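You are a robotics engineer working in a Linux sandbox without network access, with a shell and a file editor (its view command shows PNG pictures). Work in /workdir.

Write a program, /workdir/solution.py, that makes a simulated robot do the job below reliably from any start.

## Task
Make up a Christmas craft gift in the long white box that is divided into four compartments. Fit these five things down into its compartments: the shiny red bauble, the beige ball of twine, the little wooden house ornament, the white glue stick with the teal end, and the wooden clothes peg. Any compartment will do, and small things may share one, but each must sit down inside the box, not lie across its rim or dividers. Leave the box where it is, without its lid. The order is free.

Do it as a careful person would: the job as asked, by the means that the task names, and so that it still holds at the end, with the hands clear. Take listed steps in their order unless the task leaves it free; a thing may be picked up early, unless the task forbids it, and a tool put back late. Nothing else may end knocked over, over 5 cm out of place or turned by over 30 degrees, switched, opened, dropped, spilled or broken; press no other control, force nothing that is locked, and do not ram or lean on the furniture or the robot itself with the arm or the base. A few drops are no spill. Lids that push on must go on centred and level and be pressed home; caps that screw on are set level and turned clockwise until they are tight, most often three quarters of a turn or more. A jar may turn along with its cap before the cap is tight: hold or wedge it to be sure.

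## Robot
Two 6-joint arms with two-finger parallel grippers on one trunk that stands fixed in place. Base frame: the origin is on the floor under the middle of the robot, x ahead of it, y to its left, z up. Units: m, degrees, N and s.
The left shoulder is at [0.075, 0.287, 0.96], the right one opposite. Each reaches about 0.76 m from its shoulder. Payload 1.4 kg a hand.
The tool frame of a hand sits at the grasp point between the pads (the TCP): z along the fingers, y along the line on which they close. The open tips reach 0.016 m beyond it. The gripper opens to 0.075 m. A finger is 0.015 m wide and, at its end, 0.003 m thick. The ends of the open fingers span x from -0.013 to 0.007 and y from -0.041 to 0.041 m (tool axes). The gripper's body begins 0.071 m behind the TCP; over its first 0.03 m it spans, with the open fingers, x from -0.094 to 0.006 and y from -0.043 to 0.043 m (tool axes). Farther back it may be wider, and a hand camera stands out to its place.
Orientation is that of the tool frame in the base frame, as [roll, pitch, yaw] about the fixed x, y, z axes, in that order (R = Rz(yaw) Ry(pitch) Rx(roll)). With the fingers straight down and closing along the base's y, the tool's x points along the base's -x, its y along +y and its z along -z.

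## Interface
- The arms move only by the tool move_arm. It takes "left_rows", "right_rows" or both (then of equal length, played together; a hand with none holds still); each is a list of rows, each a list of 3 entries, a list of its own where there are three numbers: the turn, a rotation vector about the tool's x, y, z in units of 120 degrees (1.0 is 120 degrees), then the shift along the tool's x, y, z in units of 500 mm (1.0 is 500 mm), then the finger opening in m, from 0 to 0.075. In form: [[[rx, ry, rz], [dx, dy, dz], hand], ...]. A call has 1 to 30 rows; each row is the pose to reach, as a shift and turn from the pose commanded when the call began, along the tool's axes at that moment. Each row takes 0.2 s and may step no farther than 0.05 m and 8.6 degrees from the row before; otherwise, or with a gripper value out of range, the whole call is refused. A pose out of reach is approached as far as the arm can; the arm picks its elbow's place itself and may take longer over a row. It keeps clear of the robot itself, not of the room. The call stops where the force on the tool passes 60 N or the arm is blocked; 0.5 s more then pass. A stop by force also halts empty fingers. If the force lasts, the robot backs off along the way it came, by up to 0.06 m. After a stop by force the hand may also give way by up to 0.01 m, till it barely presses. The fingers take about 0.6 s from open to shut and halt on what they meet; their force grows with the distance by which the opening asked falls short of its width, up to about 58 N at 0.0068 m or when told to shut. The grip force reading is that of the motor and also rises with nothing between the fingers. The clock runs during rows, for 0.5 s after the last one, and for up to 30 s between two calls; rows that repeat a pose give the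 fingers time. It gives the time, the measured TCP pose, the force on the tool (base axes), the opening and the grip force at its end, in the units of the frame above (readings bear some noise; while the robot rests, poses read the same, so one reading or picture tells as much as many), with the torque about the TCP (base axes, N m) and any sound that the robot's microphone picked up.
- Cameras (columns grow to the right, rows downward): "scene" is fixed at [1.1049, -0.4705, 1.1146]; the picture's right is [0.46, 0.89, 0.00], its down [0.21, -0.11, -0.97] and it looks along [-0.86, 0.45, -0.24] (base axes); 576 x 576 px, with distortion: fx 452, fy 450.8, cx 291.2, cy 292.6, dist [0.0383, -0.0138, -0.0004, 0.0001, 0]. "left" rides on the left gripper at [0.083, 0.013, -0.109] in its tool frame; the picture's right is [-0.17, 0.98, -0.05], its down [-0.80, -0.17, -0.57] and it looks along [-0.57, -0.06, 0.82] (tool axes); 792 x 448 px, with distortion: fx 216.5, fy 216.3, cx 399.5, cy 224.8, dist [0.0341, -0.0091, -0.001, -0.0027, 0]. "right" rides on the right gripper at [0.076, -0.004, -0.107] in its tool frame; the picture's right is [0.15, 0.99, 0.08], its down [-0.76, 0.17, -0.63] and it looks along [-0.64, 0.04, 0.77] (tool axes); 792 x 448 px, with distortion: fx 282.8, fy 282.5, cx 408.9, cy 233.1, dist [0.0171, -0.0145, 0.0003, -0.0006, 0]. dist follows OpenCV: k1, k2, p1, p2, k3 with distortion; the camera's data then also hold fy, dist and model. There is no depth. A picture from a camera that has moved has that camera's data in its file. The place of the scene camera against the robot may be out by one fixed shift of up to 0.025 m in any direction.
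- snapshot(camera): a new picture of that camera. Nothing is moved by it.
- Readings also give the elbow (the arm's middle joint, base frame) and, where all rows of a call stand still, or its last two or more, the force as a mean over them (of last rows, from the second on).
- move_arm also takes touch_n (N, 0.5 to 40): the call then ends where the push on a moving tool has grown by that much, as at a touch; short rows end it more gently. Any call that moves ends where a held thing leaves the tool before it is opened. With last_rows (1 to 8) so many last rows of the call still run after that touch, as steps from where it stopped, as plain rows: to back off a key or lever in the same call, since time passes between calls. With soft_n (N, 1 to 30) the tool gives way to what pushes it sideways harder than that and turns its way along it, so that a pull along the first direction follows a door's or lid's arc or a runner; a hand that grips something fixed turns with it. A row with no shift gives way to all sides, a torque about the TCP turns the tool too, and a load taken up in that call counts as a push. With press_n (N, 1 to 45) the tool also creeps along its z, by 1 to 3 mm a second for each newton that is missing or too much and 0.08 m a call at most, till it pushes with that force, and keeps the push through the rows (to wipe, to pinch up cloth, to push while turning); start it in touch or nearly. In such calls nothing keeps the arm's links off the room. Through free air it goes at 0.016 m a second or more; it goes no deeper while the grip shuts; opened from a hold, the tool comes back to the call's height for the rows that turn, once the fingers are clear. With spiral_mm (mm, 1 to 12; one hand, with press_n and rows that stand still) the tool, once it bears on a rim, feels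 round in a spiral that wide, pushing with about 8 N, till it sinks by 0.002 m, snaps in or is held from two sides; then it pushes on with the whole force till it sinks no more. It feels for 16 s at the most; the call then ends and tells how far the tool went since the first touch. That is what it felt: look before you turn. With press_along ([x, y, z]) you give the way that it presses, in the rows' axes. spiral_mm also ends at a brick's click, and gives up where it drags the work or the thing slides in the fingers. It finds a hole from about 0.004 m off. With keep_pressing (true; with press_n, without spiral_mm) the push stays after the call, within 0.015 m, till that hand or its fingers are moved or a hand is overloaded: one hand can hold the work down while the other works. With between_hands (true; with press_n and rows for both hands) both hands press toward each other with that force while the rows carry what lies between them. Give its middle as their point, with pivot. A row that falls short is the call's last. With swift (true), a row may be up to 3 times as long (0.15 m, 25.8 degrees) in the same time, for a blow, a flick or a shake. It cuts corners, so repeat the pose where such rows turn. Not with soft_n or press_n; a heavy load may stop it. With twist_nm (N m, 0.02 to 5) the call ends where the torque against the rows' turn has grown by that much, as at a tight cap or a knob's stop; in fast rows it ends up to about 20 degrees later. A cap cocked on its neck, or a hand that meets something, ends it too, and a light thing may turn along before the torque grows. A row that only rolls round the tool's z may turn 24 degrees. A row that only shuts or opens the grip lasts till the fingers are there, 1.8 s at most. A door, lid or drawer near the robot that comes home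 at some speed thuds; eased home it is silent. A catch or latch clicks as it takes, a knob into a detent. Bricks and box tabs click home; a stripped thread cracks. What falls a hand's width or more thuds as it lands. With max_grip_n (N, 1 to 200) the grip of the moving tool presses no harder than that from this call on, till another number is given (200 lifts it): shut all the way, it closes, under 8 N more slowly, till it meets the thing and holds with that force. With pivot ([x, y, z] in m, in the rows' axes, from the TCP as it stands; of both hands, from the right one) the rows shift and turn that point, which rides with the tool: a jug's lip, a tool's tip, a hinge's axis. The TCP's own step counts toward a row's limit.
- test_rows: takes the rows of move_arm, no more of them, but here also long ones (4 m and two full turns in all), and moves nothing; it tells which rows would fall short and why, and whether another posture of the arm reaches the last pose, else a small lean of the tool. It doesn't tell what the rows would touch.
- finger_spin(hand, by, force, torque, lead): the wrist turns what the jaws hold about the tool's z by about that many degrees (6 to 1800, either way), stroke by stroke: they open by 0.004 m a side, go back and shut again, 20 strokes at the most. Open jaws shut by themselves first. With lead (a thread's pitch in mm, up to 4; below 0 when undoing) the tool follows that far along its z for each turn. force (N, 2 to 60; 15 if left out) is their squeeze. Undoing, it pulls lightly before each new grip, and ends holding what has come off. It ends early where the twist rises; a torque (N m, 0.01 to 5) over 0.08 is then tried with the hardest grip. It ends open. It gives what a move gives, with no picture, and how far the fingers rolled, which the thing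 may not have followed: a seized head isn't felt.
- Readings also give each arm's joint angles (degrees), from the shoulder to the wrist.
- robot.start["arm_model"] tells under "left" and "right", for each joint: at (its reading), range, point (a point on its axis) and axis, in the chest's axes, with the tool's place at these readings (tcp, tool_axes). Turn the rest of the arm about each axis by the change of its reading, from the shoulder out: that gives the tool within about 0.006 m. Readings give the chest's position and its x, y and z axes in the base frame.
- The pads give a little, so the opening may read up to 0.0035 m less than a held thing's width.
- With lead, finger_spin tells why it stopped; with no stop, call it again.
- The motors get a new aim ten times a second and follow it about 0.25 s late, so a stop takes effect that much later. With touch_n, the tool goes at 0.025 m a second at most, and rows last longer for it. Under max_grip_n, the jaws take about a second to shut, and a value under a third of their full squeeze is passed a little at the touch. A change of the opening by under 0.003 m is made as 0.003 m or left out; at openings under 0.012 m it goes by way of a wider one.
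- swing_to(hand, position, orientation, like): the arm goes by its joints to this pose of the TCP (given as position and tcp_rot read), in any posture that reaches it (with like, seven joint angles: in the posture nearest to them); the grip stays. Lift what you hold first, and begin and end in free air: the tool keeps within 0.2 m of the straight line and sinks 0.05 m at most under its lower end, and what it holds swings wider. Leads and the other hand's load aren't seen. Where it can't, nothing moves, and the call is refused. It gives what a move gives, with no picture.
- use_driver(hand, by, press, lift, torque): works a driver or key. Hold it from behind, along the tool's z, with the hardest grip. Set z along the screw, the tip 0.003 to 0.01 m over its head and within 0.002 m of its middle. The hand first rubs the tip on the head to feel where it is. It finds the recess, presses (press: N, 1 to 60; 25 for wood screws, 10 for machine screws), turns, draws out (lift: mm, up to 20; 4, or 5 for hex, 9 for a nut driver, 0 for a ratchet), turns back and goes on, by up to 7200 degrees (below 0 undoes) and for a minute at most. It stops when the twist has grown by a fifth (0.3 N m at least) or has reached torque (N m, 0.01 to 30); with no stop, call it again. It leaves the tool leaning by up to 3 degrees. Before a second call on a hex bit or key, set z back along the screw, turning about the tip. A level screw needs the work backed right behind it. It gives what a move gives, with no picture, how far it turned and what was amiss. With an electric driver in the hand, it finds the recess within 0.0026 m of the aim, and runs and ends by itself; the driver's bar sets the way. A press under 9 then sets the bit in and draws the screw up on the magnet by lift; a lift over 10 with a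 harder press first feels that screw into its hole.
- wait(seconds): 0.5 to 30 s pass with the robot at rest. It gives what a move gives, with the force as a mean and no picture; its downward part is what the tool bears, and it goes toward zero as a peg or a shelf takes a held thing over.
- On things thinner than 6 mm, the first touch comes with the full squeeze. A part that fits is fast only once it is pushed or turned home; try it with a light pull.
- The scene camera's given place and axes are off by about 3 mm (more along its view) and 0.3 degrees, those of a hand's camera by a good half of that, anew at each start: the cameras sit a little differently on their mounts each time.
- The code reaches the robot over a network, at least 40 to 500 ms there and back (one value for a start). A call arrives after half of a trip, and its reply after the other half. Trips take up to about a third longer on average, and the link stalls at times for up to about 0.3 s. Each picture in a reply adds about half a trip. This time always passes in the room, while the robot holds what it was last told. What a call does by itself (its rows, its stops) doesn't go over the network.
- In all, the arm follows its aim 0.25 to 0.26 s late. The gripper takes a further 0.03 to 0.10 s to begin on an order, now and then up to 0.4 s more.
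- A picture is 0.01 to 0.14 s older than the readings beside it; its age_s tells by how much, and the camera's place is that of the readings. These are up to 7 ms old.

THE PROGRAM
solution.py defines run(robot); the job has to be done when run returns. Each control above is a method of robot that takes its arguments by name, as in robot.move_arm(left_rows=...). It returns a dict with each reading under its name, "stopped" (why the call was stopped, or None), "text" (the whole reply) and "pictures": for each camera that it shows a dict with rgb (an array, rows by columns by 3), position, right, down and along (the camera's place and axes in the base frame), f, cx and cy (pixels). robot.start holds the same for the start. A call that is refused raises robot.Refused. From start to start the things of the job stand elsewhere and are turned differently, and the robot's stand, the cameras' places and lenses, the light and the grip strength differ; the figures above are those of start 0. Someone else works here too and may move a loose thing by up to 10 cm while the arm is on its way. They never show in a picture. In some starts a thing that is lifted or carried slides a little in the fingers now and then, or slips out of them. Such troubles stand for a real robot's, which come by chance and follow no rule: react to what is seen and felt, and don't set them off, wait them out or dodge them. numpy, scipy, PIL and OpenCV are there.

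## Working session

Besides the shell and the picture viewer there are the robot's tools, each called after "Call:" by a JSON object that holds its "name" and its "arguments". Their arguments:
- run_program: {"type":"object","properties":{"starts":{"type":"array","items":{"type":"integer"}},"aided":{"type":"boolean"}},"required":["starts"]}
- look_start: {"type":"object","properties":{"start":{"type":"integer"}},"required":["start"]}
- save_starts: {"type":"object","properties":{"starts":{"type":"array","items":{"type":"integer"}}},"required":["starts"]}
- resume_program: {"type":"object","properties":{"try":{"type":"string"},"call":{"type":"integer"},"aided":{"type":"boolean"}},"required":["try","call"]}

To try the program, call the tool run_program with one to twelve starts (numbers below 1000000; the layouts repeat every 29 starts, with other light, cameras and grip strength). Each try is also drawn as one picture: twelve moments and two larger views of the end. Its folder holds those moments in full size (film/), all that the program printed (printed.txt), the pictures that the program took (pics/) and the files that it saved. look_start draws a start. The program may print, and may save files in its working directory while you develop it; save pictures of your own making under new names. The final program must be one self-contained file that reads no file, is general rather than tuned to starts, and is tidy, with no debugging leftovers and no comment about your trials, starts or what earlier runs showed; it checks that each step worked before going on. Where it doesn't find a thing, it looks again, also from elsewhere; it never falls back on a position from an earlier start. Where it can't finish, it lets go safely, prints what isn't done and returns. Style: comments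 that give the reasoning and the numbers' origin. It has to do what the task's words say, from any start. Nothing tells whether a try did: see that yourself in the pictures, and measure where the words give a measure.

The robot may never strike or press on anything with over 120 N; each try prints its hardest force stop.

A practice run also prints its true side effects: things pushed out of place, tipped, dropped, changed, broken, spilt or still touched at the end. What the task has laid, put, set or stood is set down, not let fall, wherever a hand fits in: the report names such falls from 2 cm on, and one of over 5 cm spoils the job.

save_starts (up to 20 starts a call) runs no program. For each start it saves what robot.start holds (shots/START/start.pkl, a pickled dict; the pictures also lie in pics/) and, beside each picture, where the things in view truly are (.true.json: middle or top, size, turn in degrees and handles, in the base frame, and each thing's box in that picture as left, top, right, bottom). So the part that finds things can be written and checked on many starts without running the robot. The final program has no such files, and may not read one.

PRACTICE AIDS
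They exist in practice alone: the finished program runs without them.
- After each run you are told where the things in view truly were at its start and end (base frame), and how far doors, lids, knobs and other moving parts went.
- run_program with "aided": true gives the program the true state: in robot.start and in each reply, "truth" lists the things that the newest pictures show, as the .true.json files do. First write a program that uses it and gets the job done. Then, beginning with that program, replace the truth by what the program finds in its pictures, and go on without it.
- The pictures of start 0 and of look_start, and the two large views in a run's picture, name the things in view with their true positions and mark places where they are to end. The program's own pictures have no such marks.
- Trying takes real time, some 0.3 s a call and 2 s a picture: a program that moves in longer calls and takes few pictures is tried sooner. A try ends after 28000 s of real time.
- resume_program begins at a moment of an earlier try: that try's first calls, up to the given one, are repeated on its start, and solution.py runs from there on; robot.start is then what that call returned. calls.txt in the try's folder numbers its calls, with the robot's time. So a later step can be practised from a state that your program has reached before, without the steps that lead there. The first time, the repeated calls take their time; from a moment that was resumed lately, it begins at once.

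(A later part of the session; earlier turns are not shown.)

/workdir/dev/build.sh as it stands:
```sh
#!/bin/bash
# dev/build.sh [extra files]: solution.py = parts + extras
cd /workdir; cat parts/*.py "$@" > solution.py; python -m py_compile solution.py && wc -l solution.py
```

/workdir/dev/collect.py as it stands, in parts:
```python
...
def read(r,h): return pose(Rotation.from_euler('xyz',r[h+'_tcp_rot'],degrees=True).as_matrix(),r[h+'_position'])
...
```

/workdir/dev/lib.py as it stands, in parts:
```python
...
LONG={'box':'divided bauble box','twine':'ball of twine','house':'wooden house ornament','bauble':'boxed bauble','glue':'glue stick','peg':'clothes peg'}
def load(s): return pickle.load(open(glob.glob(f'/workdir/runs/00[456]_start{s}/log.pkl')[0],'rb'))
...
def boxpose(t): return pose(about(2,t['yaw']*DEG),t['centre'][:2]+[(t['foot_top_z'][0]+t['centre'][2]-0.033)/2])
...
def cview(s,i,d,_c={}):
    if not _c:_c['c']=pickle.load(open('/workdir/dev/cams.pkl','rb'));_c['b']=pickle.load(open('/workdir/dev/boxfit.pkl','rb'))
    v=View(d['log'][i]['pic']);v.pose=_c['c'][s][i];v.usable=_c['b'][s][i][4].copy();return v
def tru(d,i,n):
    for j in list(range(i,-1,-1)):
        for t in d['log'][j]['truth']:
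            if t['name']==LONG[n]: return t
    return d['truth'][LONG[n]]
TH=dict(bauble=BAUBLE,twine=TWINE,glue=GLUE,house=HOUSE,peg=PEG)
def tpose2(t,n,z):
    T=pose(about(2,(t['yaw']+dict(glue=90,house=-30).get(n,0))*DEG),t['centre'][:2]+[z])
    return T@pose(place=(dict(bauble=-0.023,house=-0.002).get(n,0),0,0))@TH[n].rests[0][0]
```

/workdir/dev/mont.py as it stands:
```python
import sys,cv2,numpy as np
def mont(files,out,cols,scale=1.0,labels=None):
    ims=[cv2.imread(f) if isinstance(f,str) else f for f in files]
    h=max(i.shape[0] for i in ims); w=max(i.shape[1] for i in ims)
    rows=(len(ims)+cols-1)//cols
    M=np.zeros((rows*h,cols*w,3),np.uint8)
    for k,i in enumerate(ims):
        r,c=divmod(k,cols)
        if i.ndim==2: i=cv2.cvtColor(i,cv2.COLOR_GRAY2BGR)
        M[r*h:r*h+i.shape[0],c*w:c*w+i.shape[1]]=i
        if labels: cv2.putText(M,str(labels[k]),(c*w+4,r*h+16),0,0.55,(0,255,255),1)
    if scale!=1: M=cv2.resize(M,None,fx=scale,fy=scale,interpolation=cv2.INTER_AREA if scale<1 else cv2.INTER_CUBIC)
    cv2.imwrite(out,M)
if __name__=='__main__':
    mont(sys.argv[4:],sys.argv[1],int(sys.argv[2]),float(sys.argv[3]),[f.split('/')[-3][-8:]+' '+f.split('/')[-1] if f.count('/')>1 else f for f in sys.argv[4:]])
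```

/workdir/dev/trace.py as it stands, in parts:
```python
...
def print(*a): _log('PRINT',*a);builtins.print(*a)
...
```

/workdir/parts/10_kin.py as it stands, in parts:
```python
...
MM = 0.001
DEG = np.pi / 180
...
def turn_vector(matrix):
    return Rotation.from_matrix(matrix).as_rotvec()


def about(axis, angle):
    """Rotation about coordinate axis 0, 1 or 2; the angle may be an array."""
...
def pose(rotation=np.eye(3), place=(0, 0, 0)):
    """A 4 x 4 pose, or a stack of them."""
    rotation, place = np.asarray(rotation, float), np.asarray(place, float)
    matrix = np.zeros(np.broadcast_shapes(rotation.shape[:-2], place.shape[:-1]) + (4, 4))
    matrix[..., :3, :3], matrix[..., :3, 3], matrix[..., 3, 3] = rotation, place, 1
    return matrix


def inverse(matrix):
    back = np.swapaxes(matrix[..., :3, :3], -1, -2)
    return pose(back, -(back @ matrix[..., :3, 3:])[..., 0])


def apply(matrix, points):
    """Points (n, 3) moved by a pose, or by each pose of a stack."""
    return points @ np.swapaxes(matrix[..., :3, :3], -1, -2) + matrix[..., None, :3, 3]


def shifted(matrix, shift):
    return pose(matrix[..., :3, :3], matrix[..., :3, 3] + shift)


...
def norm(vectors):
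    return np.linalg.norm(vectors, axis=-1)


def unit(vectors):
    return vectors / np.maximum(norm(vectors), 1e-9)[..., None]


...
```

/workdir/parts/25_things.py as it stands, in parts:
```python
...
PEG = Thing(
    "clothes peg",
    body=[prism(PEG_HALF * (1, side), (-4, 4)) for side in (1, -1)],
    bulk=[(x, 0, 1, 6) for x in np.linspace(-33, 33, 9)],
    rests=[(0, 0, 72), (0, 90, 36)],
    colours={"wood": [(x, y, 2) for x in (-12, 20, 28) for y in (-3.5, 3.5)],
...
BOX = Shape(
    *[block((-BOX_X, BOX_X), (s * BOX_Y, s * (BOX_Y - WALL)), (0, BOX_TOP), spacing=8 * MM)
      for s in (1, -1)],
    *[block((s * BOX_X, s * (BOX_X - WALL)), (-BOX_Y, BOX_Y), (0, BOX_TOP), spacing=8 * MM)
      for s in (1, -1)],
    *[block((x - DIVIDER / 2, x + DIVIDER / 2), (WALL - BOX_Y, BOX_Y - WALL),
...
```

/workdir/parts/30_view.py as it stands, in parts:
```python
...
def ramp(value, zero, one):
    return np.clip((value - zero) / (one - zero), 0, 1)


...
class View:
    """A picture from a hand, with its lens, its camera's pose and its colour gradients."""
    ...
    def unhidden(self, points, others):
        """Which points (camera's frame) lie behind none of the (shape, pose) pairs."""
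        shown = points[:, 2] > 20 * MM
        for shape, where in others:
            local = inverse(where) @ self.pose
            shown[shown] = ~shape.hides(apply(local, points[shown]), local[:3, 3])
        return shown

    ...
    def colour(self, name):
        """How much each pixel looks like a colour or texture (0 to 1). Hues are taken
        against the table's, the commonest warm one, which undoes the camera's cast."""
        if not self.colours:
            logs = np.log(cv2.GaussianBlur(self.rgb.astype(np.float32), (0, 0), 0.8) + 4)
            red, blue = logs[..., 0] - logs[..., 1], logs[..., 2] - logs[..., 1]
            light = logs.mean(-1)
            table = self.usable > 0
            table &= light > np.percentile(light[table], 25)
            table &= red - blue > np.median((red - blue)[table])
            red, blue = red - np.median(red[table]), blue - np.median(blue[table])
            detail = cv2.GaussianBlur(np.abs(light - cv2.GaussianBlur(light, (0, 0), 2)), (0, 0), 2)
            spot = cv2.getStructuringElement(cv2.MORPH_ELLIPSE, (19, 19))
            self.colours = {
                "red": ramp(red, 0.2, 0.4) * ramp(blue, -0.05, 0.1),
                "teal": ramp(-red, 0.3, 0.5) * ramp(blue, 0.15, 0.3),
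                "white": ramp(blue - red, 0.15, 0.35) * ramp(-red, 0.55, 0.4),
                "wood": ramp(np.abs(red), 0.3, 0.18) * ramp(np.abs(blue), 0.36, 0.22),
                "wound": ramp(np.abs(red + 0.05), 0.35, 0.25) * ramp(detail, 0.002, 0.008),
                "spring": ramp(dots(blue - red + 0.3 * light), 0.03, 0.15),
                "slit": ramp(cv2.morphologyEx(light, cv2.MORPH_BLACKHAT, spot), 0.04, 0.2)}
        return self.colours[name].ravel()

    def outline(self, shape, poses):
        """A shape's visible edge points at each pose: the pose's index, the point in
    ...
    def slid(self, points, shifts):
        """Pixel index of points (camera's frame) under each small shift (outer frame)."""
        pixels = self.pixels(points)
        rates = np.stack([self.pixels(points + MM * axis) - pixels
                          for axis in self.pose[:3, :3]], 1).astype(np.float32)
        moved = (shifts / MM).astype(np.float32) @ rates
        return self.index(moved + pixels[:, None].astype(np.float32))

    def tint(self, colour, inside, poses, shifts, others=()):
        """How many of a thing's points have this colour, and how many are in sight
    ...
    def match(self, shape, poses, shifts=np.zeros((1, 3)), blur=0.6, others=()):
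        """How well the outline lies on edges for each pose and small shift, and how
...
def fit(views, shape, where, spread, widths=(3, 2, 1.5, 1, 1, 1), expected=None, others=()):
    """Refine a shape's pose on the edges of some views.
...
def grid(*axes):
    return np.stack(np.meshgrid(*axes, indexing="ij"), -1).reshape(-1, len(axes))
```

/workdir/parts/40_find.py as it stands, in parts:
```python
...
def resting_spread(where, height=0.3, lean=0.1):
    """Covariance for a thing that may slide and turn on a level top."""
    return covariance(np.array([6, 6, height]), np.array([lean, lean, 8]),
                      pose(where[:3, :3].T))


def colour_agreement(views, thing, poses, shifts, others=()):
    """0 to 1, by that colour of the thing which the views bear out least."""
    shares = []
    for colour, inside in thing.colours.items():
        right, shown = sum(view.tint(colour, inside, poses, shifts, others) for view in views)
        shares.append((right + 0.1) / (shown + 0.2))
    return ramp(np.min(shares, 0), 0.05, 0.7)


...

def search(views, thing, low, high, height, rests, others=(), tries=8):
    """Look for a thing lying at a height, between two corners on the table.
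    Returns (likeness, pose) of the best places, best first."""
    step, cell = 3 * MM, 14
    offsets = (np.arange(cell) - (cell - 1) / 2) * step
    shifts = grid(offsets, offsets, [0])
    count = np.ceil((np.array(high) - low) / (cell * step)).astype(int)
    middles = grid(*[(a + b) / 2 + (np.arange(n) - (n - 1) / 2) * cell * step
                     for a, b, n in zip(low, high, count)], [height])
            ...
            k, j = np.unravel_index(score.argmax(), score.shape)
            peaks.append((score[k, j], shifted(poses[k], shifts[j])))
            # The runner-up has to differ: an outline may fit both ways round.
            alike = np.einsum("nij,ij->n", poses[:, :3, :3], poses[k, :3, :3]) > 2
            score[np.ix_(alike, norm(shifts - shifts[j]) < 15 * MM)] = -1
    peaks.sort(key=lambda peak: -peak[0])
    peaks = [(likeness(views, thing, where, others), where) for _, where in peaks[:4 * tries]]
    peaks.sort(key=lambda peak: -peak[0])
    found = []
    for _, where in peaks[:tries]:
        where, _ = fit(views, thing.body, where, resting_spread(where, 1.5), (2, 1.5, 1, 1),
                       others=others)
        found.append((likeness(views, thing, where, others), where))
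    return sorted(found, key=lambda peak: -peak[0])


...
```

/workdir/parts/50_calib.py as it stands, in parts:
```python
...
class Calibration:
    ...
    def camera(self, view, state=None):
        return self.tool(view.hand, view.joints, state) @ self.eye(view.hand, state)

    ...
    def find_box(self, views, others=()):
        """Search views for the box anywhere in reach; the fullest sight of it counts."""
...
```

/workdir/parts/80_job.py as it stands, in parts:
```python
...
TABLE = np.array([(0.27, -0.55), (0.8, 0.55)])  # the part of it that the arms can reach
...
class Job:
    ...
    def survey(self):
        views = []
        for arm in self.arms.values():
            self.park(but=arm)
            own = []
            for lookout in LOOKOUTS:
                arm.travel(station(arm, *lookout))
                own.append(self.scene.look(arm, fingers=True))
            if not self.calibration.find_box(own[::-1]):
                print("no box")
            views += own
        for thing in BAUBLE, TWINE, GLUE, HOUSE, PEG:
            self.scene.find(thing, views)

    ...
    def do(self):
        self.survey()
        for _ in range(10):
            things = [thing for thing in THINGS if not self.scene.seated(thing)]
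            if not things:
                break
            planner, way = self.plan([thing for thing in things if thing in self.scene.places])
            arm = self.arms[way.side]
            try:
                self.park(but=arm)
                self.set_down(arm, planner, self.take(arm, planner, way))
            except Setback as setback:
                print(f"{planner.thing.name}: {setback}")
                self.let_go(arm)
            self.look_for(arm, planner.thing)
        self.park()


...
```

```bash
cd /workdir && python - <<'E'
p='parts/25_things.py';s=open(p).read()
s=s.replace('''    rests=[(0, 0, 72), (0, 90, 36)],''','''    rests=[(0, 0, 72), (0, 90, 72)],''')
open(p,'w').write(s)
p='parts/30_view.py';s=open(p).read()
s=s.replace('''                "red": ramp(red, 0.2, 0.4)''','''                "warmth": self.rgb @ np.float32([1, 0, -0.5]),
                "red": ramp(red, 0.2, 0.4)''')
s="\n\n"+s.lstrip('\n')
open(p,'w').write(s)
p='parts/40_find.py';s=open(p).read()
a=s.index('def colour_agreement');b=s.index('def search(')
s=s[:a]+'''def facing(view, poses):
    """Poses of the peg, whose two faces are alike, rolled so that +z is toward the camera."""
    behind = (inverse(poses) @ view.pose)[:, 2, 3] < 0
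    return poses @ pose(about(0, np.pi * behind))


def peg_face():
    """Points on the peg's face and their pattern: two light legs on a duller ground, with
    the dark fork, spring, notch and slit between them."""
    x, y, z = grid(np.arange(-31, 32, 2), np.arange(-6, 7) * 1.4, [4]).T
    slit = np.interp(x, [-36, -6, -2, 2, 7, 11, 15], [5.2, 1, 2.5, 0.7, 0.7, 2.5, 0.7])
    wood = ramp(np.interp(x, [-36, 36], [6.6, 5.5]) - abs(y), -1.2, 1.2)
    return np.c_[x, y, z] * MM, wood - 2 * (ramp(slit - y, -1.2, 1.2) - ramp(-slit - y, -1.2, 1.2))


def match_peg(view, poses, shifts, others):
    """Like View.match, but by the face's pattern: wood on wood has too faint an outline."""
    points, pattern = peg_face()
    poses = facing(view, poses)
    points = apply(inverse(view.pose) @ poses, points).reshape(-1, 3)
    index = view.slid(points, shifts).reshape(len(poses), len(pattern), -1)
    shown = view.usable.ravel()[index] * view.unhidden(points, others).reshape(len(poses), -1, 1)
    count = np.float32(shown.sum(1, keepdims=True) + 1e-3)
    a, b = (shown * (values - (values * shown).sum(1, keepdims=True) / count)
            for values in (view.colour("warmth")[index], np.float32(pattern[:, None])))
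    correlation = (a * b).sum(1) / np.sqrt((a * a).sum(1) * (b * b).sum(1) + 1)
    # Less than half of the face, or a face seen edge on, tells nothing.
    square = unit((inverse(poses) @ view.pose)[:, :3, 3])[:, 2:]
    seen = ramp(shown.mean(1), 0.4, 0.8) * ramp(square, 0.15, 0.5)
    return np.maximum(correlation - 0.25, 0) / 0.5 * seen, seen  # grain gives 0.25, a peg 0.75


def colour_agreement(views, thing, poses, shifts, others=()):
    """0 to 1, by that colour of the thing which the views bear out least."""
    shares = []
    for colour, inside in thing.colours.items():
        right, shown = sum(view.tint(colour, inside, facing(view, poses) if thing is PEG else poses,
                                     shifts, others) for view in views)
        shares.append((right + 0.1) / (shown + 0.2))
    return ramp(np.min(shares, 0), 0.05, 0.7)


def likeness(views, thing, where, others=()):
    """How well the views bear out a thing at a pose (about 1 for a good sight). Both
    form and colours have to agree. Each view may be out by 2 mm, which is how well
    the cameras' places are known."""
    shifts = grid(*[np.arange(-2, 3) * MM] * 2, [0])
    total = seen = 0.0
    for view in views:
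        if thing is PEG:
            form, share = match_peg(view, where[None], shifts, others)
        else:
            form, share = view.match(thing.body, where[None], shifts, 0.8, others)
            form /= thing.outline
        near = ramp(norm((where - view.pose)[:3, 3]), 0.65, 0.45)  # farther off it is a smudge
        total += near * (form * colour_agreement([view], thing, where[None], shifts, others)).max()
        seen += near * share.mean()
    # A mere glimpse must not count for as much as a full sight.
    return total / (max(seen, 0.3 * len(views), 0.5) + 0.1 * len(views))


def refined(views, thing, where, others):
    """The pose, near a rough one, at which a resting thing fits the views best."""
    if thing is not PEG:
        return fit(views, thing.body, where, resting_spread(where, 1.5), (2, 1.5, 1, 1),
                   others=others)[0]
    for step in 1.5, 0.5:
        poses = pose(about(2, np.arange(-3, 4) * 2 * step * DEG) @ where[:3, :3], where[:3, 3])
        shifts = grid(*[np.arange(-3, 4) * step * MM] * 2, [0])
        score = sum(match_peg(view, poses, shifts, others)[0]
                    / norm((where - view.pose)[:3, 3]) ** 2 for view in views)
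        k, j = np.unravel_index(score.argmax(), score.shape)
        where = shifted(poses[k], shifts[j])
    return where


'''+s[b:]
a=s.index('    found = []\n    for _, where in peaks[:tries]');b=s.index('    return sorted(found')
s=s[:a]+'''    found = [refined(views, thing, where, others) for _, where in peaks[:tries]]
    found = [(likeness(views, thing, where, others), where) for where in found]
'''+s[b:]
open(p,'w').write(s)
E
cat > dev/peg6.py <<'E'
from lib import *
def work(s):
    d=load(s);B=boxpose(d['truth'][LONG['box']]);L=d['log'];o=f'{s:2d}'
    for I in [[i for i,l in enumerate(L) if l['tag']=='survey']]+[[i] for i,l in enumerate(L) if l['tag'] in('clothes peg hi','clothes peg lo','wooden house ornament hi')]:
        V=[cview(s,i,d) for i in I];T=tpose2(tru(d,I[-1],'peg'),'peg',B[2,3])
        O=[(BOX,B)]+[(TH[n].body,tpose2(tru(d,I[-1],n),n,B[2,3])) for n in TH if n!='peg']
        R=TABLE if len(I)>1 else V[0].pose[:2,3]+[.08,0]+np.array([[-.16],[.16]]);t0=time.time()
        F=search(V,PEG,*R,B[2,3],PEG.rests[0],O);t1=time.time()-t0;a,W=F[0]
        f=max([x[0] for x in F if norm((x[1]-T)[:2,3])>.04]+[0]);g=search(V,PEG,*R,B[2,3],PEG.rests[1],O)[0][0]
        o+=f' | {a:.2f}/{f:.2f}/{g:.2f} e{min(99,norm((W-T)[:2,3])/MM):4.1f} a{turn_vector(W[:3,:3]@T[:3,:3].T)[2]/DEG:4.0f} {t1:.0f}s'
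    print(o,flush=True)
if __name__=='__main__':
    from multiprocessing import Pool
    Pool(2).map(work,range(14),1)
E
time python dev/peg6.py
```

```text
 0 | 1.05/0.01/0.08 e 0.0 a   0 10s | 0.04/0.04/0.10 e99.0 a-156 1s | 1.19/0.09/0.01 e 2.4 a  -0 1s | 1.19/0.06/0.00 e 0.8 a  -0 1s
 1 | 0.61/0.01/0.01 e 0.7 a  -0 11s | 0.10/0.10/0.10 e99.0 a  69 1s | 0.88/0.26/0.11 e 2.5 a   1 1s | 0.88/0.02/0.09 e 0.9 a  -0 1s
 2 | 0.93/0.03/0.13 e 1.4 a   0 11s | 0.03/0.03/0.00 e99.0 a-100 1s | 1.13/0.02/0.00 e 0.5 a   0 1s | 1.18/0.36/0.09 e 2.1 a   0 1s
 3 | 1.08/0.02/0.16 e 0.5 a  -0 11s | 0.23/0.23/0.00 e99.0 a  20 1s | 1.09/0.09/0.30 e 1.6 a  -1 1s | 1.09/0.20/0.01 e 1.0 a  -0 1s
 4 | 1.05/0.02/0.13 e 0.7 a   1 10s | 0.22/0.22/0.00 e99.0 a-147 1s | 1.17/0.01/0.09 e 0.4 a   1 1s | 1.17/0.18/0.18 e 0.8 a   1 1s
 5 | 0.89/0.01/0.52 e 1.1 a  -0 10s | 0.03/0.03/0.02 e99.0 a -94 1s | 1.07/0.31/0.11 e 1.5 a  -0 1s | 1.14/0.13/0.12 e 1.2 a  -0 1s
 6 | 0.98/0.01/0.11 e 1.4 a   1 11s | 0.05/0.05/0.06 e99.0 a 177 1s | 1.14/0.17/0.32 e 1.0 a   1 1s | 1.13/0.19/0.47 e 2.2 a   1 1s
 7 | 0.94/0.01/0.11 e 0.7 a  -0 10s | 0.18/0.18/0.00 e99.0 a-111 1s | 1.10/0.00/0.00 e 1.2 a  -1 1s | 1.07/0.04/0.00 e 0.4 a  -0 1s
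 8 | 1.10/0.01/0.06 e 0.5 a   0 10s | 0.04/0.04/0.01 e99.0 a-135 1s | 1.18/0.00/0.00 e 1.5 a   0 1s | 1.20/0.04/0.08 e 0.5 a   0 1s
 9 | 0.94/0.04/0.10 e 0.7 a  -1 10s | 0.00/0.00/0.00 e99.0 a  87 1s | 1.14/0.10/0.28 e 1.0 a  -0 1s | 1.15/0.00/0.31 e 0.3 a  -1 1s
10 | 0.93/0.01/0.07 e 1.5 a  -0 10s | 0.02/0.02/0.00 e99.0 a 169 1s | 1.07/0.01/0.02 e 1.0 a  -1 1s | 1.10/0.25/0.14 e 0.6 a  -1 1s
11 | 0.92/0.01/0.39 e 1.8 a  -1 10s | 0.04/0.04/0.01 e99.0 a -93 1s | 1.09/0.02/0.07 e 2.6 a  -1 1s | 1.09/0.00/0.10 e 2.7 a  -1 1s
12 | 0.94/0.04/0.18 e 2.1 a   1 11s | 0.01/0.01/0.01 e99.0 a  -8 1s | 1.14/0.07/0.00 e 1.4 a   0 1s | 1.17/0.02/0.14 e 1.8 a   0 1s
13 | 0.93/0.01/0.22 e 0.5 a   0 11s | 0.03/0.03/0.00 e99.0 a -74 1s | 1.10/0.10/0.00 e 1.5 a  -0 1s | 1.08/0.03/0.24 e 2.1 a  -0 1s
real	3m2.068s
user	5m45.856s
sys	0m12.852s
```

```bash
cd /workdir && python - <<'E'
p='parts/80_job.py';s=open(p).read()
s=s.replace('''            if not self.calibration.find_box(own[::-1]):
                print("no box")
''','''            if not views or False in map(self.calibration.sight_box, own[::-1]):
                if not self.calibration.find_box(own[::-1]):
                    print("no box")
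''')
s=s.replace("for _ in range(10):\n            things","for _ in range(7):\n            things")
open(p,'w').write(s)
E
dev/build.sh dev/trace.py
```

```text
1629 solution.py
```

Call:
{"name": "run_program", "arguments": {"starts": [0,1,3], "aided": true}}

```text
start 0: the program ran to its end; ended at 645 s after 398 calls; force stops 0; side effects: none; picture: runs/008_start0/film.png
truly, at the start (base frame, m): boxed bauble middle [0.416, -0.256, 0.796], turned -89.0 degrees; divided bauble box middle [0.465, 0.026, 0.797], turned -166.0 degrees; ball of twine middle [0.371, 0.247, 0.794], turned -153.0 degrees; wooden house ornament middle [0.542, 0.308, 0.811], turned -156.0 degrees; glue stick middle [0.547, -0.267, 0.777], turned -83.0 degrees; clothes peg middle [0.346, -0.163, 0.769], turned -73.0 degrees
truly, at the end (base frame, m): boxed bauble middle [0.383, -0.006, 0.788], turned 172.0 degrees; divided bauble box middle [0.474, 0.023, 0.797], turned -168.0 degrees; ball of twine middle [0.573, 0.043, 0.798], turned -156.0 degrees; wooden house ornament middle [0.498, 0.031, 0.815], turned 132.0 degrees; glue stick middle [0.432, 0.016, 0.781], turned 13.0 degrees; clothes peg middle [0.522, 0.023, 0.773], turned 99.0 degrees; gift card middle [0.627, 0.511, 0.765], turned -89.0 degrees
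truly, parts that move: left table drawer slides from 0 (shut) to 320 (open) mm: 0 at the start, 0 to 0 on the way, 0 at the end; green fold-out ornament cover turns from 0 (shut) to 355 (open) degrees: -0 at the start, -0 to -0 on the way, -0 at the end; right table drawer slides from 0 (shut) to 320 (open) mm: 0 at the start, 0 to 0 on the way, 0 at the end

start 1: the program ran to its end; ended at 423 s after 240 calls; force stops 0; side effects: none; picture: runs/008_start1/film.png
truly, at the start (base frame, m): boxed bauble middle [0.481, -0.17, 0.797], turned -88.0 degrees; divided bauble box middle [0.449, 0.119, 0.799], turned -97.0 degrees; ball of twine middle [0.442, 0.364, 0.795], turned -64.0 degrees; wooden house ornament middle [0.622, 0.165, 0.812], turned -134.0 degrees; glue stick middle [0.625, -0.168, 0.778], turned -94.0 degrees; clothes peg middle [0.483, -0.095, 0.771], turned -166.0 degrees
truly, at the end (base frame, m): boxed bauble middle [0.481, -0.17, 0.797], turned -88.0 degrees; divided bauble box middle [0.449, 0.119, 0.799], turned -97.0 degrees; ball of twine middle [0.442, 0.364, 0.795], turned -64.0 degrees; wooden house ornament middle [0.622, 0.165, 0.812], turned -134.0 degrees; glue stick middle [0.625, -0.168, 0.778], turned -94.0 degrees; clothes peg middle [0.483, -0.095, 0.771], turned -166.0 degrees
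truly, parts that move: left table drawer slides from 0 (shut) to 320 (open) mm: 0 at the start, 0 to 0 on the way, 0 at the end; right table drawer slides from 0 (shut) to 320 (open) mm: 0 at the start, 0 to 0 on the way, 0 at the end; green fold-out ornament cover turns from 0 (shut) to 355 (open) degrees: -0 at the start, -0 to -0 on the way, -0 at the end
clothes peg: it is not where it was
clothes peg: it is not where it was
clothes peg: it is not where it was
clothes peg: it is not where it was
clothes peg: it is not where it was
clothes peg: it is not where it was
clothes peg: it is not where it was

start 3: the program ran to its end; ended at 514 s after 317 calls; force stops 0; side effects: none; picture: runs/008_start3/film.png
truly, at the start (base frame, m): boxed bauble middle [0.485, -0.189, 0.798], turned -85.0 degrees; divided bauble box middle [0.528, 0.12, 0.8], turned 174.0 degrees; ball of twine middle [0.451, 0.367, 0.797], turned 117.0 degrees; wooden house ornament middle [0.538, 0.379, 0.813], turned 115.0 degrees; glue stick middle [0.634, -0.189, 0.78], turned -96.0 degrees; clothes peg middle [0.386, -0.028, 0.772], turned 77.0 degrees; right table drawer middle [0.596, -0.196, 0.66], slid to 0.0 (shut 0.0, open 0.32); green fold-out ornament cover middle [0.685, -0.174, 0.769], turned to -0.0 degrees (shut 0.0, open 355.0); small green fold-out paper ornament middle [0.697, -0.194, 0.768], turned -91.0 degrees
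truly, at the end (base frame, m): boxed bauble middle [0.506, 0.118, 0.799], turned -8.0 degrees; divided bauble box middle [0.534, 0.12, 0.8], turned 175.0 degrees; ball of twine middle [0.435, 0.128, 0.801], turned 95.0 degrees; wooden house ornament middle [0.645, 0.111, 0.817], turned 111.0 degrees; glue stick middle [0.616, -0.281, 0.779], turned 78.0 degrees; bauble box lid middle [0.897, -0.02, 0.778], turned -83.0 degrees; green fold-out ornament cover middle [0.685, -0.174, 0.769], turned to -0.0 degrees (shut 0.0, open 355.0); small green fold-out paper ornament middle [0.697, -0.194, 0.768], turned -98.0 degrees; new bead garland middle [0.756, 0.395, 0.774]; brown fold-out ornament cover middle [1.04, 0.031, 0.816], turned to 354.7 degrees (shut 0.0, open 355.0); large brown fold-out paper ornament middle [1.063, 0.034, 0.814], turned -85.0 degrees; right table drawer middle [0.596, -0.196, 0.66], slid to 0.0 (shut 0.0, open 0.32); left table drawer middle [0.546, 0.402, 0.66], slid to 0.0 (shut 0.0, open 0.32)
truly, parts that move: right table drawer slides from 0 (shut) to 320 (open) mm: 0 at the start, 0 to 0 on the way, 0 at the end; green fold-out ornament cover turns from 0 (shut) to 355 (open) degrees: -0 at the start, -0 to -0 on the way, -0 at the end; left table drawer slides from 0 (shut) to 320 (open) mm: 0 at the start, 0 to 0 on the way, 0 at the end; brown fold-out ornament cover turns from 0 (shut) to 355 (open) degrees: 354.7 at the start, 354.7 to 354.7 on the way, 354.7 at the end
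box not seen
box not seen
Traceback (most recent call last):
  File "solution.py", line 1626, in run
    try:_run(_Robot(robot))
        ~~~~^^^^^^^^^^^^^^^
  File "solution.py", line 1569, in run
    Job(robot).do()
    ~~~~~~~~~~~~~^^
  File "solution.py", line 1556, in do
    planner, way = self.plan([thing for thing in things if thing in self.scene.places])
                   ~~~~~~~~~^^^^^^^^^^^^^^^^^^^^^^^^^^^^^^^^^^^^^^^^^^^^^^^^^^^^^^^^^^^
  File "solution.py", line 1480, in plan
    first, *later = arrange(options)[1]
    ^^^^^^^^^^^^^
ValueError: not enough values to unpack (expected at least 1, got 0)
```

```bash
cd /workdir; for d in runs/008_*; do echo $d; tail -1 $d/log.txt; done; grep -v ' mv \|  pic ' runs/008_start0/log.txt | cut -c1-220 | head -120
```

```text
runs/008_start0
[398 645s] END real 771s cpu 132s pics 43
runs/008_start1
[240 423s] END real 593s cpu 221s pics 34
runs/008_start3
[317 513s] END real 638s cpu 102s pics 36
[6 8s]   box in pic 4 True 0.56 seen 0.94 [457.5  26.7 768.3] 14.7
[6 8s]   box in pic 2 True 0.57 seen 0.70 [455.6  27.2 769.5] 14.6
[6 8s]  find_box True 8s
[13 31s]   box in pic 13 True 0.48 seen 0.94 [457.7  30.2 769.8] 14.6
[13 31s]   box in pic 11 True 0.42 seen 0.89 [456.3  28.4 772.3] 14.5
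[13 31s]   box in pic 9 True 0.47 seen 0.69 [456.4  28.7 771.8] 14.4
[13 31s]  find red bauble [2, 4, 6, 9, 11, 13] () -> 1.01 [-111.3 -238.1   25.5] rpy[   0.  -10. -104.] 5s
[13 31s]  find ball of twine [2, 4, 6, 9, 11, 13] () -> 0.98 [-37.3 236.4  29.9] rpy[ -0.  -0. -19.] 3s
[13 31s]  find glue stick [2, 4, 6, 9, 11, 13] () -> 1.18 [   6.5 -302.7   12.1] rpy[-0.  0. -7.] 5s
[13 31s]  find wooden house [2, 4, 6, 9, 11, 13] () -> 1.00 [144.4 254.   28.6] rpy[  0.   0. 163.] 20s
[13 31s]  find clothes peg [2, 4, 6, 9, 11, 13] () -> 0.93 [-161.4 -154.5    4. ] rpy[  0.   0. -87.] 11s
[13 31s] PLAN 4.6 R2 risk 0.5 pick tilt  1 cant  -0 lean   0 sk[-1. -0.] grasp [-4.   0.  13.7] place tilt 11 cant  -9 lean   7 spot [ 42.4 -12.9  10.1] rpy[-9. -6. 94.] room 11 4
[13 31s] PLAN 4.6 R1 risk 0.6 pick tilt  1 cant  -0 lean   0 sk[-0.  0.] grasp [-3.8  0.   6.4] place tilt 11 cant   6 lean   9 spot [-39.   -3.6  19.6] rpy[ 6. -9. 89.] room 9 1
[13 31s] PLAN 4.6 L0 risk 1.0 pick tilt 45 cant -10 lean  44 sk[-1.  0.] grasp [-3.5 -0.   7.6] place tilt 10 cant   2 lean  10 spot [-102.8    7.5   32.9] rpy[-19.  20. -68.] room 2 3
[13 31s] PLAN 4.6 L3 risk 0.3 pick tilt 19 cant   0 lean  19 sk[ 0. -0.] grasp [-4.9 -0.   3.1] place tilt 21 cant  -1 lean  21 spot [101.8  -0.4  31.4] rpy[  0.  -2. -27.] room 5 8
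[13 31s] PLAN 4.6 L2 risk 0.3 pick tilt  5 cant  -0 lean   5 sk[0. 0.] grasp [-4.2 -4.6  5.4] place tilt 10 cant  -8 lean   6 spot [ 23.8 -25.9  33. ] rpy[-1.  8. 87.] room 10 6
[15 66s]   box in pic 15 None 0.26 seen 0.11 [456.4  28.7 771.8] 14.4
[15 66s]  find clothes peg [15] (0.02,) -> 1.21 [-158.5 -153.1    4. ] rpy[  0.   0. -87.] 0s
[15 66s]  find clothes peg [15] (0.02,) -> 1.21 [-158.5 -153.1    4. ] rpy[  0.   0. -87.] 0s
[15 66s]  revise 2s R2 risk 0.6 pick tilt  1 cant   0 lean   0 sk[ 0. -0.] grasp [-3.9 -0.  14.1] place tilt 15 cant -14 lean   5 spot [50.1 -9.1  8.9] rpy[-14.  -4.  91.] room 10 4
[25 81s]   glide True {'step': 0.02} miss [1.6 0.4]
[30 86s]   box in pic 30 None -0.01 seen 0.00 [456.4  28.7 771.8] 14.4
[30 86s]  find clothes peg [30] (0.02,) -> 1.17 [-158.2 -154.2    4. ] rpy[  0.   0. -87.] 0s
[30 86s]  find clothes peg [15, 30] (0.02,) -> 1.17 [-158.3 -152.7    4. ] rpy[  0.   0. -87.] 0s
[30 86s]  revise 0s R2 risk 0.6 pick tilt  1 cant   0 lean   0 sk[ 0. -0.] grasp [-3.9 -0.  14.1] place tilt 15 cant -14 lean   5 spot [50.1 -9.1  8.9] rpy[-14.  -4.  91.] room 10 4
[35 92s]   glide True {} miss [1.4 0.1]
[36 95s]   grip 0.0 gap 11.8 17.9 at [-159.9 -148.1   16.6]
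[37 95s]   in hand pic 37 1.75 seen 0.68 moved [-5.1  0.1  2.6] [-0.4  1.9 -0.3]
[37 95s]   box in pic 37 None 0.07 seen 0.00 [456.4  28.7 771.8] 14.4
[42 102s]   glide True {'step': 0.025} miss [0.6 0.1]
[45 111s]   glide True {'step': 0.02} miss [2.2 0.4]
[50 116s]   in hand pic 50 0.89 seen 0.68 moved [-0.2  0.   0.6] [-0.2  0.  -0.2]
[50 116s]   box in pic 50 True 0.47 seen 0.73 [455.4  28.4 772.6] 14.4
[50 116s]  revise 0s R2 risk 0.3 pick tilt  2 cant  -1 lean   2 sk[ 0. -0.] grasp [-9.2  0.2 17.3] place tilt 16 cant -15 lean   7 spot [50.1 -9.1  8.9] rpy[-14.  -4.  91.] room 10 4
[63 132s]   glide True {} miss [2.4 0.7]
[64 132s]   in hand pic 64 0.68 seen 0.52 moved [-7.   0.9 -2.9] [ 2.1 20.3  0.4]
[64 132s]   box in pic 64 True 0.35 seen 0.40 [456.4  28.5 771.8] 14.5
[65 135s]   grip 19.8 gap 19.8 0.0 at [ 46.9 -18.5  24.6]
[70 141s]   glide True {} miss [1.7 0.4]
[73 144s]   glide True {'step': 0.025} miss [1.8 0.3]
[76 151s]   box in pic 76 None 0.12 seen 0.11 [456.4  28.5 771.8] 14.5
[78 157s]   box in pic 78 True 0.43 seen 0.35 [454.9  27.7 771.3] 14.6
[78 157s]  find clothes peg [76, 78] (0.04,) -> 0.78 [ 48.8 -11.4   4. ] rpy[ 0.  0. 86.] 1s
[78 157s] PLAN 1.9 R1 risk 0.6 pick tilt  1 cant  -0 lean   1 sk[0. 0.] grasp [-1.6  0.   7.4] place tilt  8 cant   6 lean   5 spot [-39.5  -0.4  16.7] rpy[ 6. -4. 89.] room 12 1
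[78 157s] PLAN 1.9 L0 risk 0.9 pick tilt 45 cant -10 lean  44 sk[-1.  0.] grasp [-3.6 -0.   7.4] place tilt 11 cant   2 lean  10 spot [-101.7    9.6   31.9] rpy[-19.  20. -72.] room 4 2
[78 157s] PLAN 1.9 L3 risk 0.2 pick tilt 21 cant  -0 lean  21 sk[-0. -0.] grasp [-5.3 -0.   1.6] place tilt 21 cant   0 lean  21 spot [100.9   0.9  30.9] rpy[  0.   0. -27.] room 6 8
[78 157s] PLAN 1.9 L2 risk 0.2 pick tilt  7 cant  -0 lean   7 sk[-0. -0.] grasp [-4.3 -4.6  5.1] place tilt  4 cant   0 lean   4 spot [23.4  3.3 31. ] rpy[ 3. -0. 90.] room 9 9
[80 178s]   box in pic 80 None 0.25 seen 0.14 [454.9  27.7 771.3] 14.6
[80 178s]  find glue stick [80] (0.02,) -> 1.12 [  10.3 -301.5   10.7] rpy[ 0.  0. -7.] 0s
[80 178s]  find glue stick [80] (0.02,) -> 1.12 [  10.3 -301.5   10.8] rpy[ 0.  0. -7.] 0s
[80 178s]  revise 0s R1 risk 0.6 pick tilt  1 cant  -0 lean   1 sk[0. 0.] grasp [-1.6 -0.   7.4] place tilt  8 cant   6 lean   5 spot [-39.5  -0.4  16.7] rpy[ 6. -4. 90.] room 12 1
[92 194s]   glide True {'step': 0.02} miss [3.3 0.2]
[97 198s]   box in pic 97 None 0.10 seen 0.02 [454.9  27.7 771.3] 14.6
[97 198s]  find glue stick [97] (0.02,) -> 0.92 [   7.  -300.9   13.7] rpy[-0. -0. -7.] 0s
[97 198s]  find glue stick [80, 97] (0.02,) -> 1.00 [   6.9 -301.    13.7] rpy[-0. -0. -7.] 0s
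[97 198s]  revise 0s R1 risk 0.6 pick tilt  1 cant  -0 lean   1 sk[0. 0.] grasp [-1.6  0.   7.4] place tilt  8 cant   6 lean   5 spot [-39.5  -0.4  16.8] rpy[ 6. -4. 90.] room 12 1
[104 208s]   glide True {} miss [2.1 0.2]
[105 210s]   grip 0.0 gap 24.2 17.9 at [   4.6 -301.3   18.9]
[106 210s]   in hand pic 106 1.10 seen 0.60 moved [-5.1 -0.1  1.2] [ 0.   1.  -0.2]
[106 210s]   box in pic 106 None 0.05 seen 0.01 [454.9  27.7 771.3] 14.6
[111 217s]   glide True {'step': 0.025} miss [3.9 0.7]
[120 232s]   glide True {'step': 0.02} miss [1.7 0.4]
[125 236s]   in hand pic 125 1.29 seen 0.61 moved [ 0.  -0.1  1.1] [ 0.  -0.3 -0. ]
[125 236s]   box in pic 125 True 0.47 seen 0.67 [456.8  28.5 770.4] 14.8
[125 236s]  revise 0s R1 risk 0.3 pick tilt  2 cant   0 lean   2 sk[0. 0.] grasp [-6.6 -0.2  9.8] place tilt  8 cant   6 lean   6 spot [-39.5  -0.4  16.8] rpy[ 6. -4. 90.] room 12 1
[127 240s]   glide True {'step': 0.025} miss [1.1 0.1]
[134 249s]   glide True {'step': 0.02} miss [2.3 0.4]
[139 254s]   in hand pic 139 1.28 seen 0.61 moved [-0.  -0.   0.1] [ 0.1 -0.1  0. ]
[139 254s]   box in pic 139 True 0.46 seen 0.75 [457.1  28.4 770.3] 14.8
[139 254s]  revise 0s R1 risk 0.3 pick tilt  2 cant   0 lean   2 sk[0. 0.] grasp [-6.7 -0.2  9.8] place tilt  8 cant   6 lean   6 spot [-39.5  -0.4  16.8] rpy[ 6. -4. 90.] room 12 2
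[156 274s]   glide True {} miss [1.  0.2]
[157 274s]   in hand pic 157 0.72 seen 0.43 moved [-13.   -0.3  -6.4] [-0.  -7.2  0.4]
[157 274s]   box in pic 157 True 0.40 seen 0.51 [456.7  28.  770.8] 14.7
[158 277s]   grip 31.8 gap 31.4 0.1 at [-39.8  -8.1  26.1]
[166 286s]   glide True {} miss [8.3 0.9]
[170 291s]   glide True {'step': 0.025} miss [1.6 0.4]
[173 298s]   box in pic 173 True 0.44 seen 0.77 [457.1  26.6 770.8] 14.5
[175 304s]   box in pic 175 True 0.43 seen 0.57 [455.8  26.8 770.9] 14.5
[175 304s]  find glue stick [173, 175] (0.04,) -> 0.48 [-38.5  12.4  25.3] rpy[  6. -11.  88.] 0s
[175 304s]  find glue stick [173, 175] (0.16,) -> 0.48 [-38.5  12.4  25.3] rpy[  6. -11.  88.] 1s
[175 304s] PLAN 1.3 L0 risk 0.9 pick tilt 45 cant -10 lean  44 sk[-0.  0.] grasp [-3.6 -0.   7.4] place tilt 11 cant   2 lean  11 spot [-101.7   10.6   31.8] rpy[-19.  20. -72.] room 4 2
[175 304s] PLAN 1.3 L3 risk 0.2 pick tilt 21 cant  -0 lean  21 sk[-0. -0.] grasp [-5.3  0.   1.6] place tilt 21 cant   0 lean  21 spot [100.8   0.2  30.8] rpy[  0.  -0. -27.] room 6 8
[175 304s] PLAN 1.3 L2 risk 0.2 pick tilt  6 cant  -0 lean   6 sk[-0. -0.] grasp [-4.3 -4.6  5.1] place tilt  4 cant  -0 lean   4 spot [23.3  2.7 31. ] rpy[ 2.  0. 90.] room 9 9
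[178 328s]   box in pic 178 None 0.31 seen 0.04 [455.8  26.8 770.9] 14.5
[178 328s]  find red bauble [178] (0.02,) -> 1.15 [-107.7 -244.6   24.3] rpy[  -0.  -10. -105.] 1s
[178 328s]  find red bauble [178] (0.02,) -> 1.15 [-107.8 -244.5   24.3] rpy[  -0.  -10. -105.] 1s
[178 328s]  revise 0s L0 risk 0.9 pick tilt 45 cant -10 lean  44 sk[-0.  0.] grasp [-3.6 -0.   7.4] place tilt 11 cant   2 lean  11 spot [-101.6   10.6   31.8] rpy[-19.  20. -72.] room 4 2
[186 342s]   glide True {'step': 0.02} miss [2.9 0.5]
[191 346s]   box in pic 191 None 0.00 seen 0.00 [455.8  26.8 770.9] 14.5
[191 346s]  find red bauble [191] (0.02,) -> 0.92 [-109.9 -241.1   28.4] rpy[  -0.  -10. -105.] 1s
[191 346s]  find red bauble [178, 191] (0.02,) -> 1.02 [-109.9 -241.2   28.1] rpy[  -0.  -10. -105.] 1s
[191 346s]  revise 0s L0 risk 0.9 pick tilt 45 cant -10 lean  44 sk[-0.  0.] grasp [-3.6  0.   7.4] place tilt 11 cant   2 lean  11 spot [-101.6   10.6   31.8] rpy[-19.  20. -72.] room 4 2
[200 360s]   glide True {} miss [4.2 0.5]
[201 363s]   grip 0.0 gap 53.9 16.6 at [-112.6 -236.8   30.2]
[202 363s]   in hand pic 202 0.78 seen 0.70 moved [ 1.8  0.  -2.7] [-0.4  1.6 -0.4]
[202 363s]   box in pic 202 None 0.00 seen 0.00 [455.8  26.8 770.9] 14.5
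[208 370s]   glide True {'step': 0.025} miss [2.9 0.5]
[215 380s]   glide True {'step': 0.02} miss [0.8 0.4]
[216 380s]   in hand pic 216 0.73 seen 0.70 moved [ 0.9 -0.  -2.3] [0.8 0.2 0.7]
[216 380s]   box in pic 216 True 0.60 seen 0.62 [455.9  26.9 770. ] 14.6
[216 380s]  revise 0s L0 risk 0.9 pick tilt 47 cant -10 lean  46 sk[-0.  0.] grasp [-0.9  0.   2.4] place tilt 13 cant   3 lean  12 spot [-101.6   10.6   31.8] rpy[-19.  20. -72.] room 4 -2
[228 394s]   glide True {} miss [0.7 0.3]
[229 394s]   in hand pic 229 0.35 seen 0.70 moved [0. 0. 0.] [0. 0. 0.]
[229 394s]   box in pic 229 True 0.48 seen 0.48 [457.1  26.5 768.2] 14.5
[230 397s]   grip 61.9 gap 61.9 0.1 at [-105.1   11.4   34.9]
[235 403s]   glide True {} miss [0.6 0.1]
[238 406s]   glide True {'step': 0.025} miss [1.5 0.1]
[241 413s]   box in pic 241 True 0.49 seen 0.87 [456.6  22.9 768.8] 12.3
[243 419s]   box in pic 243 True 0.49 seen 0.87 [459.   23.9 769.7] 12.3
[243 419s]  find red bauble [241, 243] (0.04,) -> 0.99 [-102.7   10.8   26.3] rpy[ -0.   5. -67.] 2s
[243 419s] PLAN 0.4 L3 risk 0.2 pick tilt 22 cant  -0 lean  22 sk[ 0. -0.] grasp [-5.6 -0.   0.6] place tilt 22 cant  -1 lean  22 spot [100.8  -2.   31. ] rpy[ -1.  -0. -22.] room 6 7
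[243 419s] PLAN 0.4 L2 risk 0.2 pick tilt  7 cant  -0 lean   7 sk[ 0. -0.] grasp [-4.3 -4.6  5. ] place tilt  5 cant  -0 lean   5 spot [23.6  2.5 30.9] rpy[ 2.  0. 90.] room 10 9
[245 432s]   box in pic 245 True 0.49 seen 0.89 [460.4  24.  769.6] 12.2
[245 432s]  find ball of twine [245] (0.02,) -> 0.98 [-50.2 240.1  29.7] rpy[  0.   0. -11.] 0s
[245 432s]  find ball of twine [245] (0.02,) -> 0.96 [-49.7 240.   29.5] rpy[  0.  -0. -14.] 0s
[245 432s]  revise 0s L3 risk 0.2 pick tilt 22 cant   0 lean  22 sk[ 0. -0.] grasp [-5.6  0.   0.6] place tilt 22 cant  -1 lean  22 spot [100.8  -2.   31. ] rpy[ -1.  -0. -17.] room 6 6
[253 443s]   glide True {'step': 0.02} miss [1.9 0. ]
[258 448s]   box in pic 258 True 0.44 seen 0.51 [460.3  23.9 769.9] 12.2
[258 448s]  find ball of twine [258] (0.02,) -> 0.95 [-50.8 239.3  31. ] rpy[ -0.  -0. -15.] 0s
[258 448s]  find ball of twine [245, 258] (0.02,) -> 0.95 [-50.8 239.5  31. ] rpy[ -0.  -0. -19.] 0s
```

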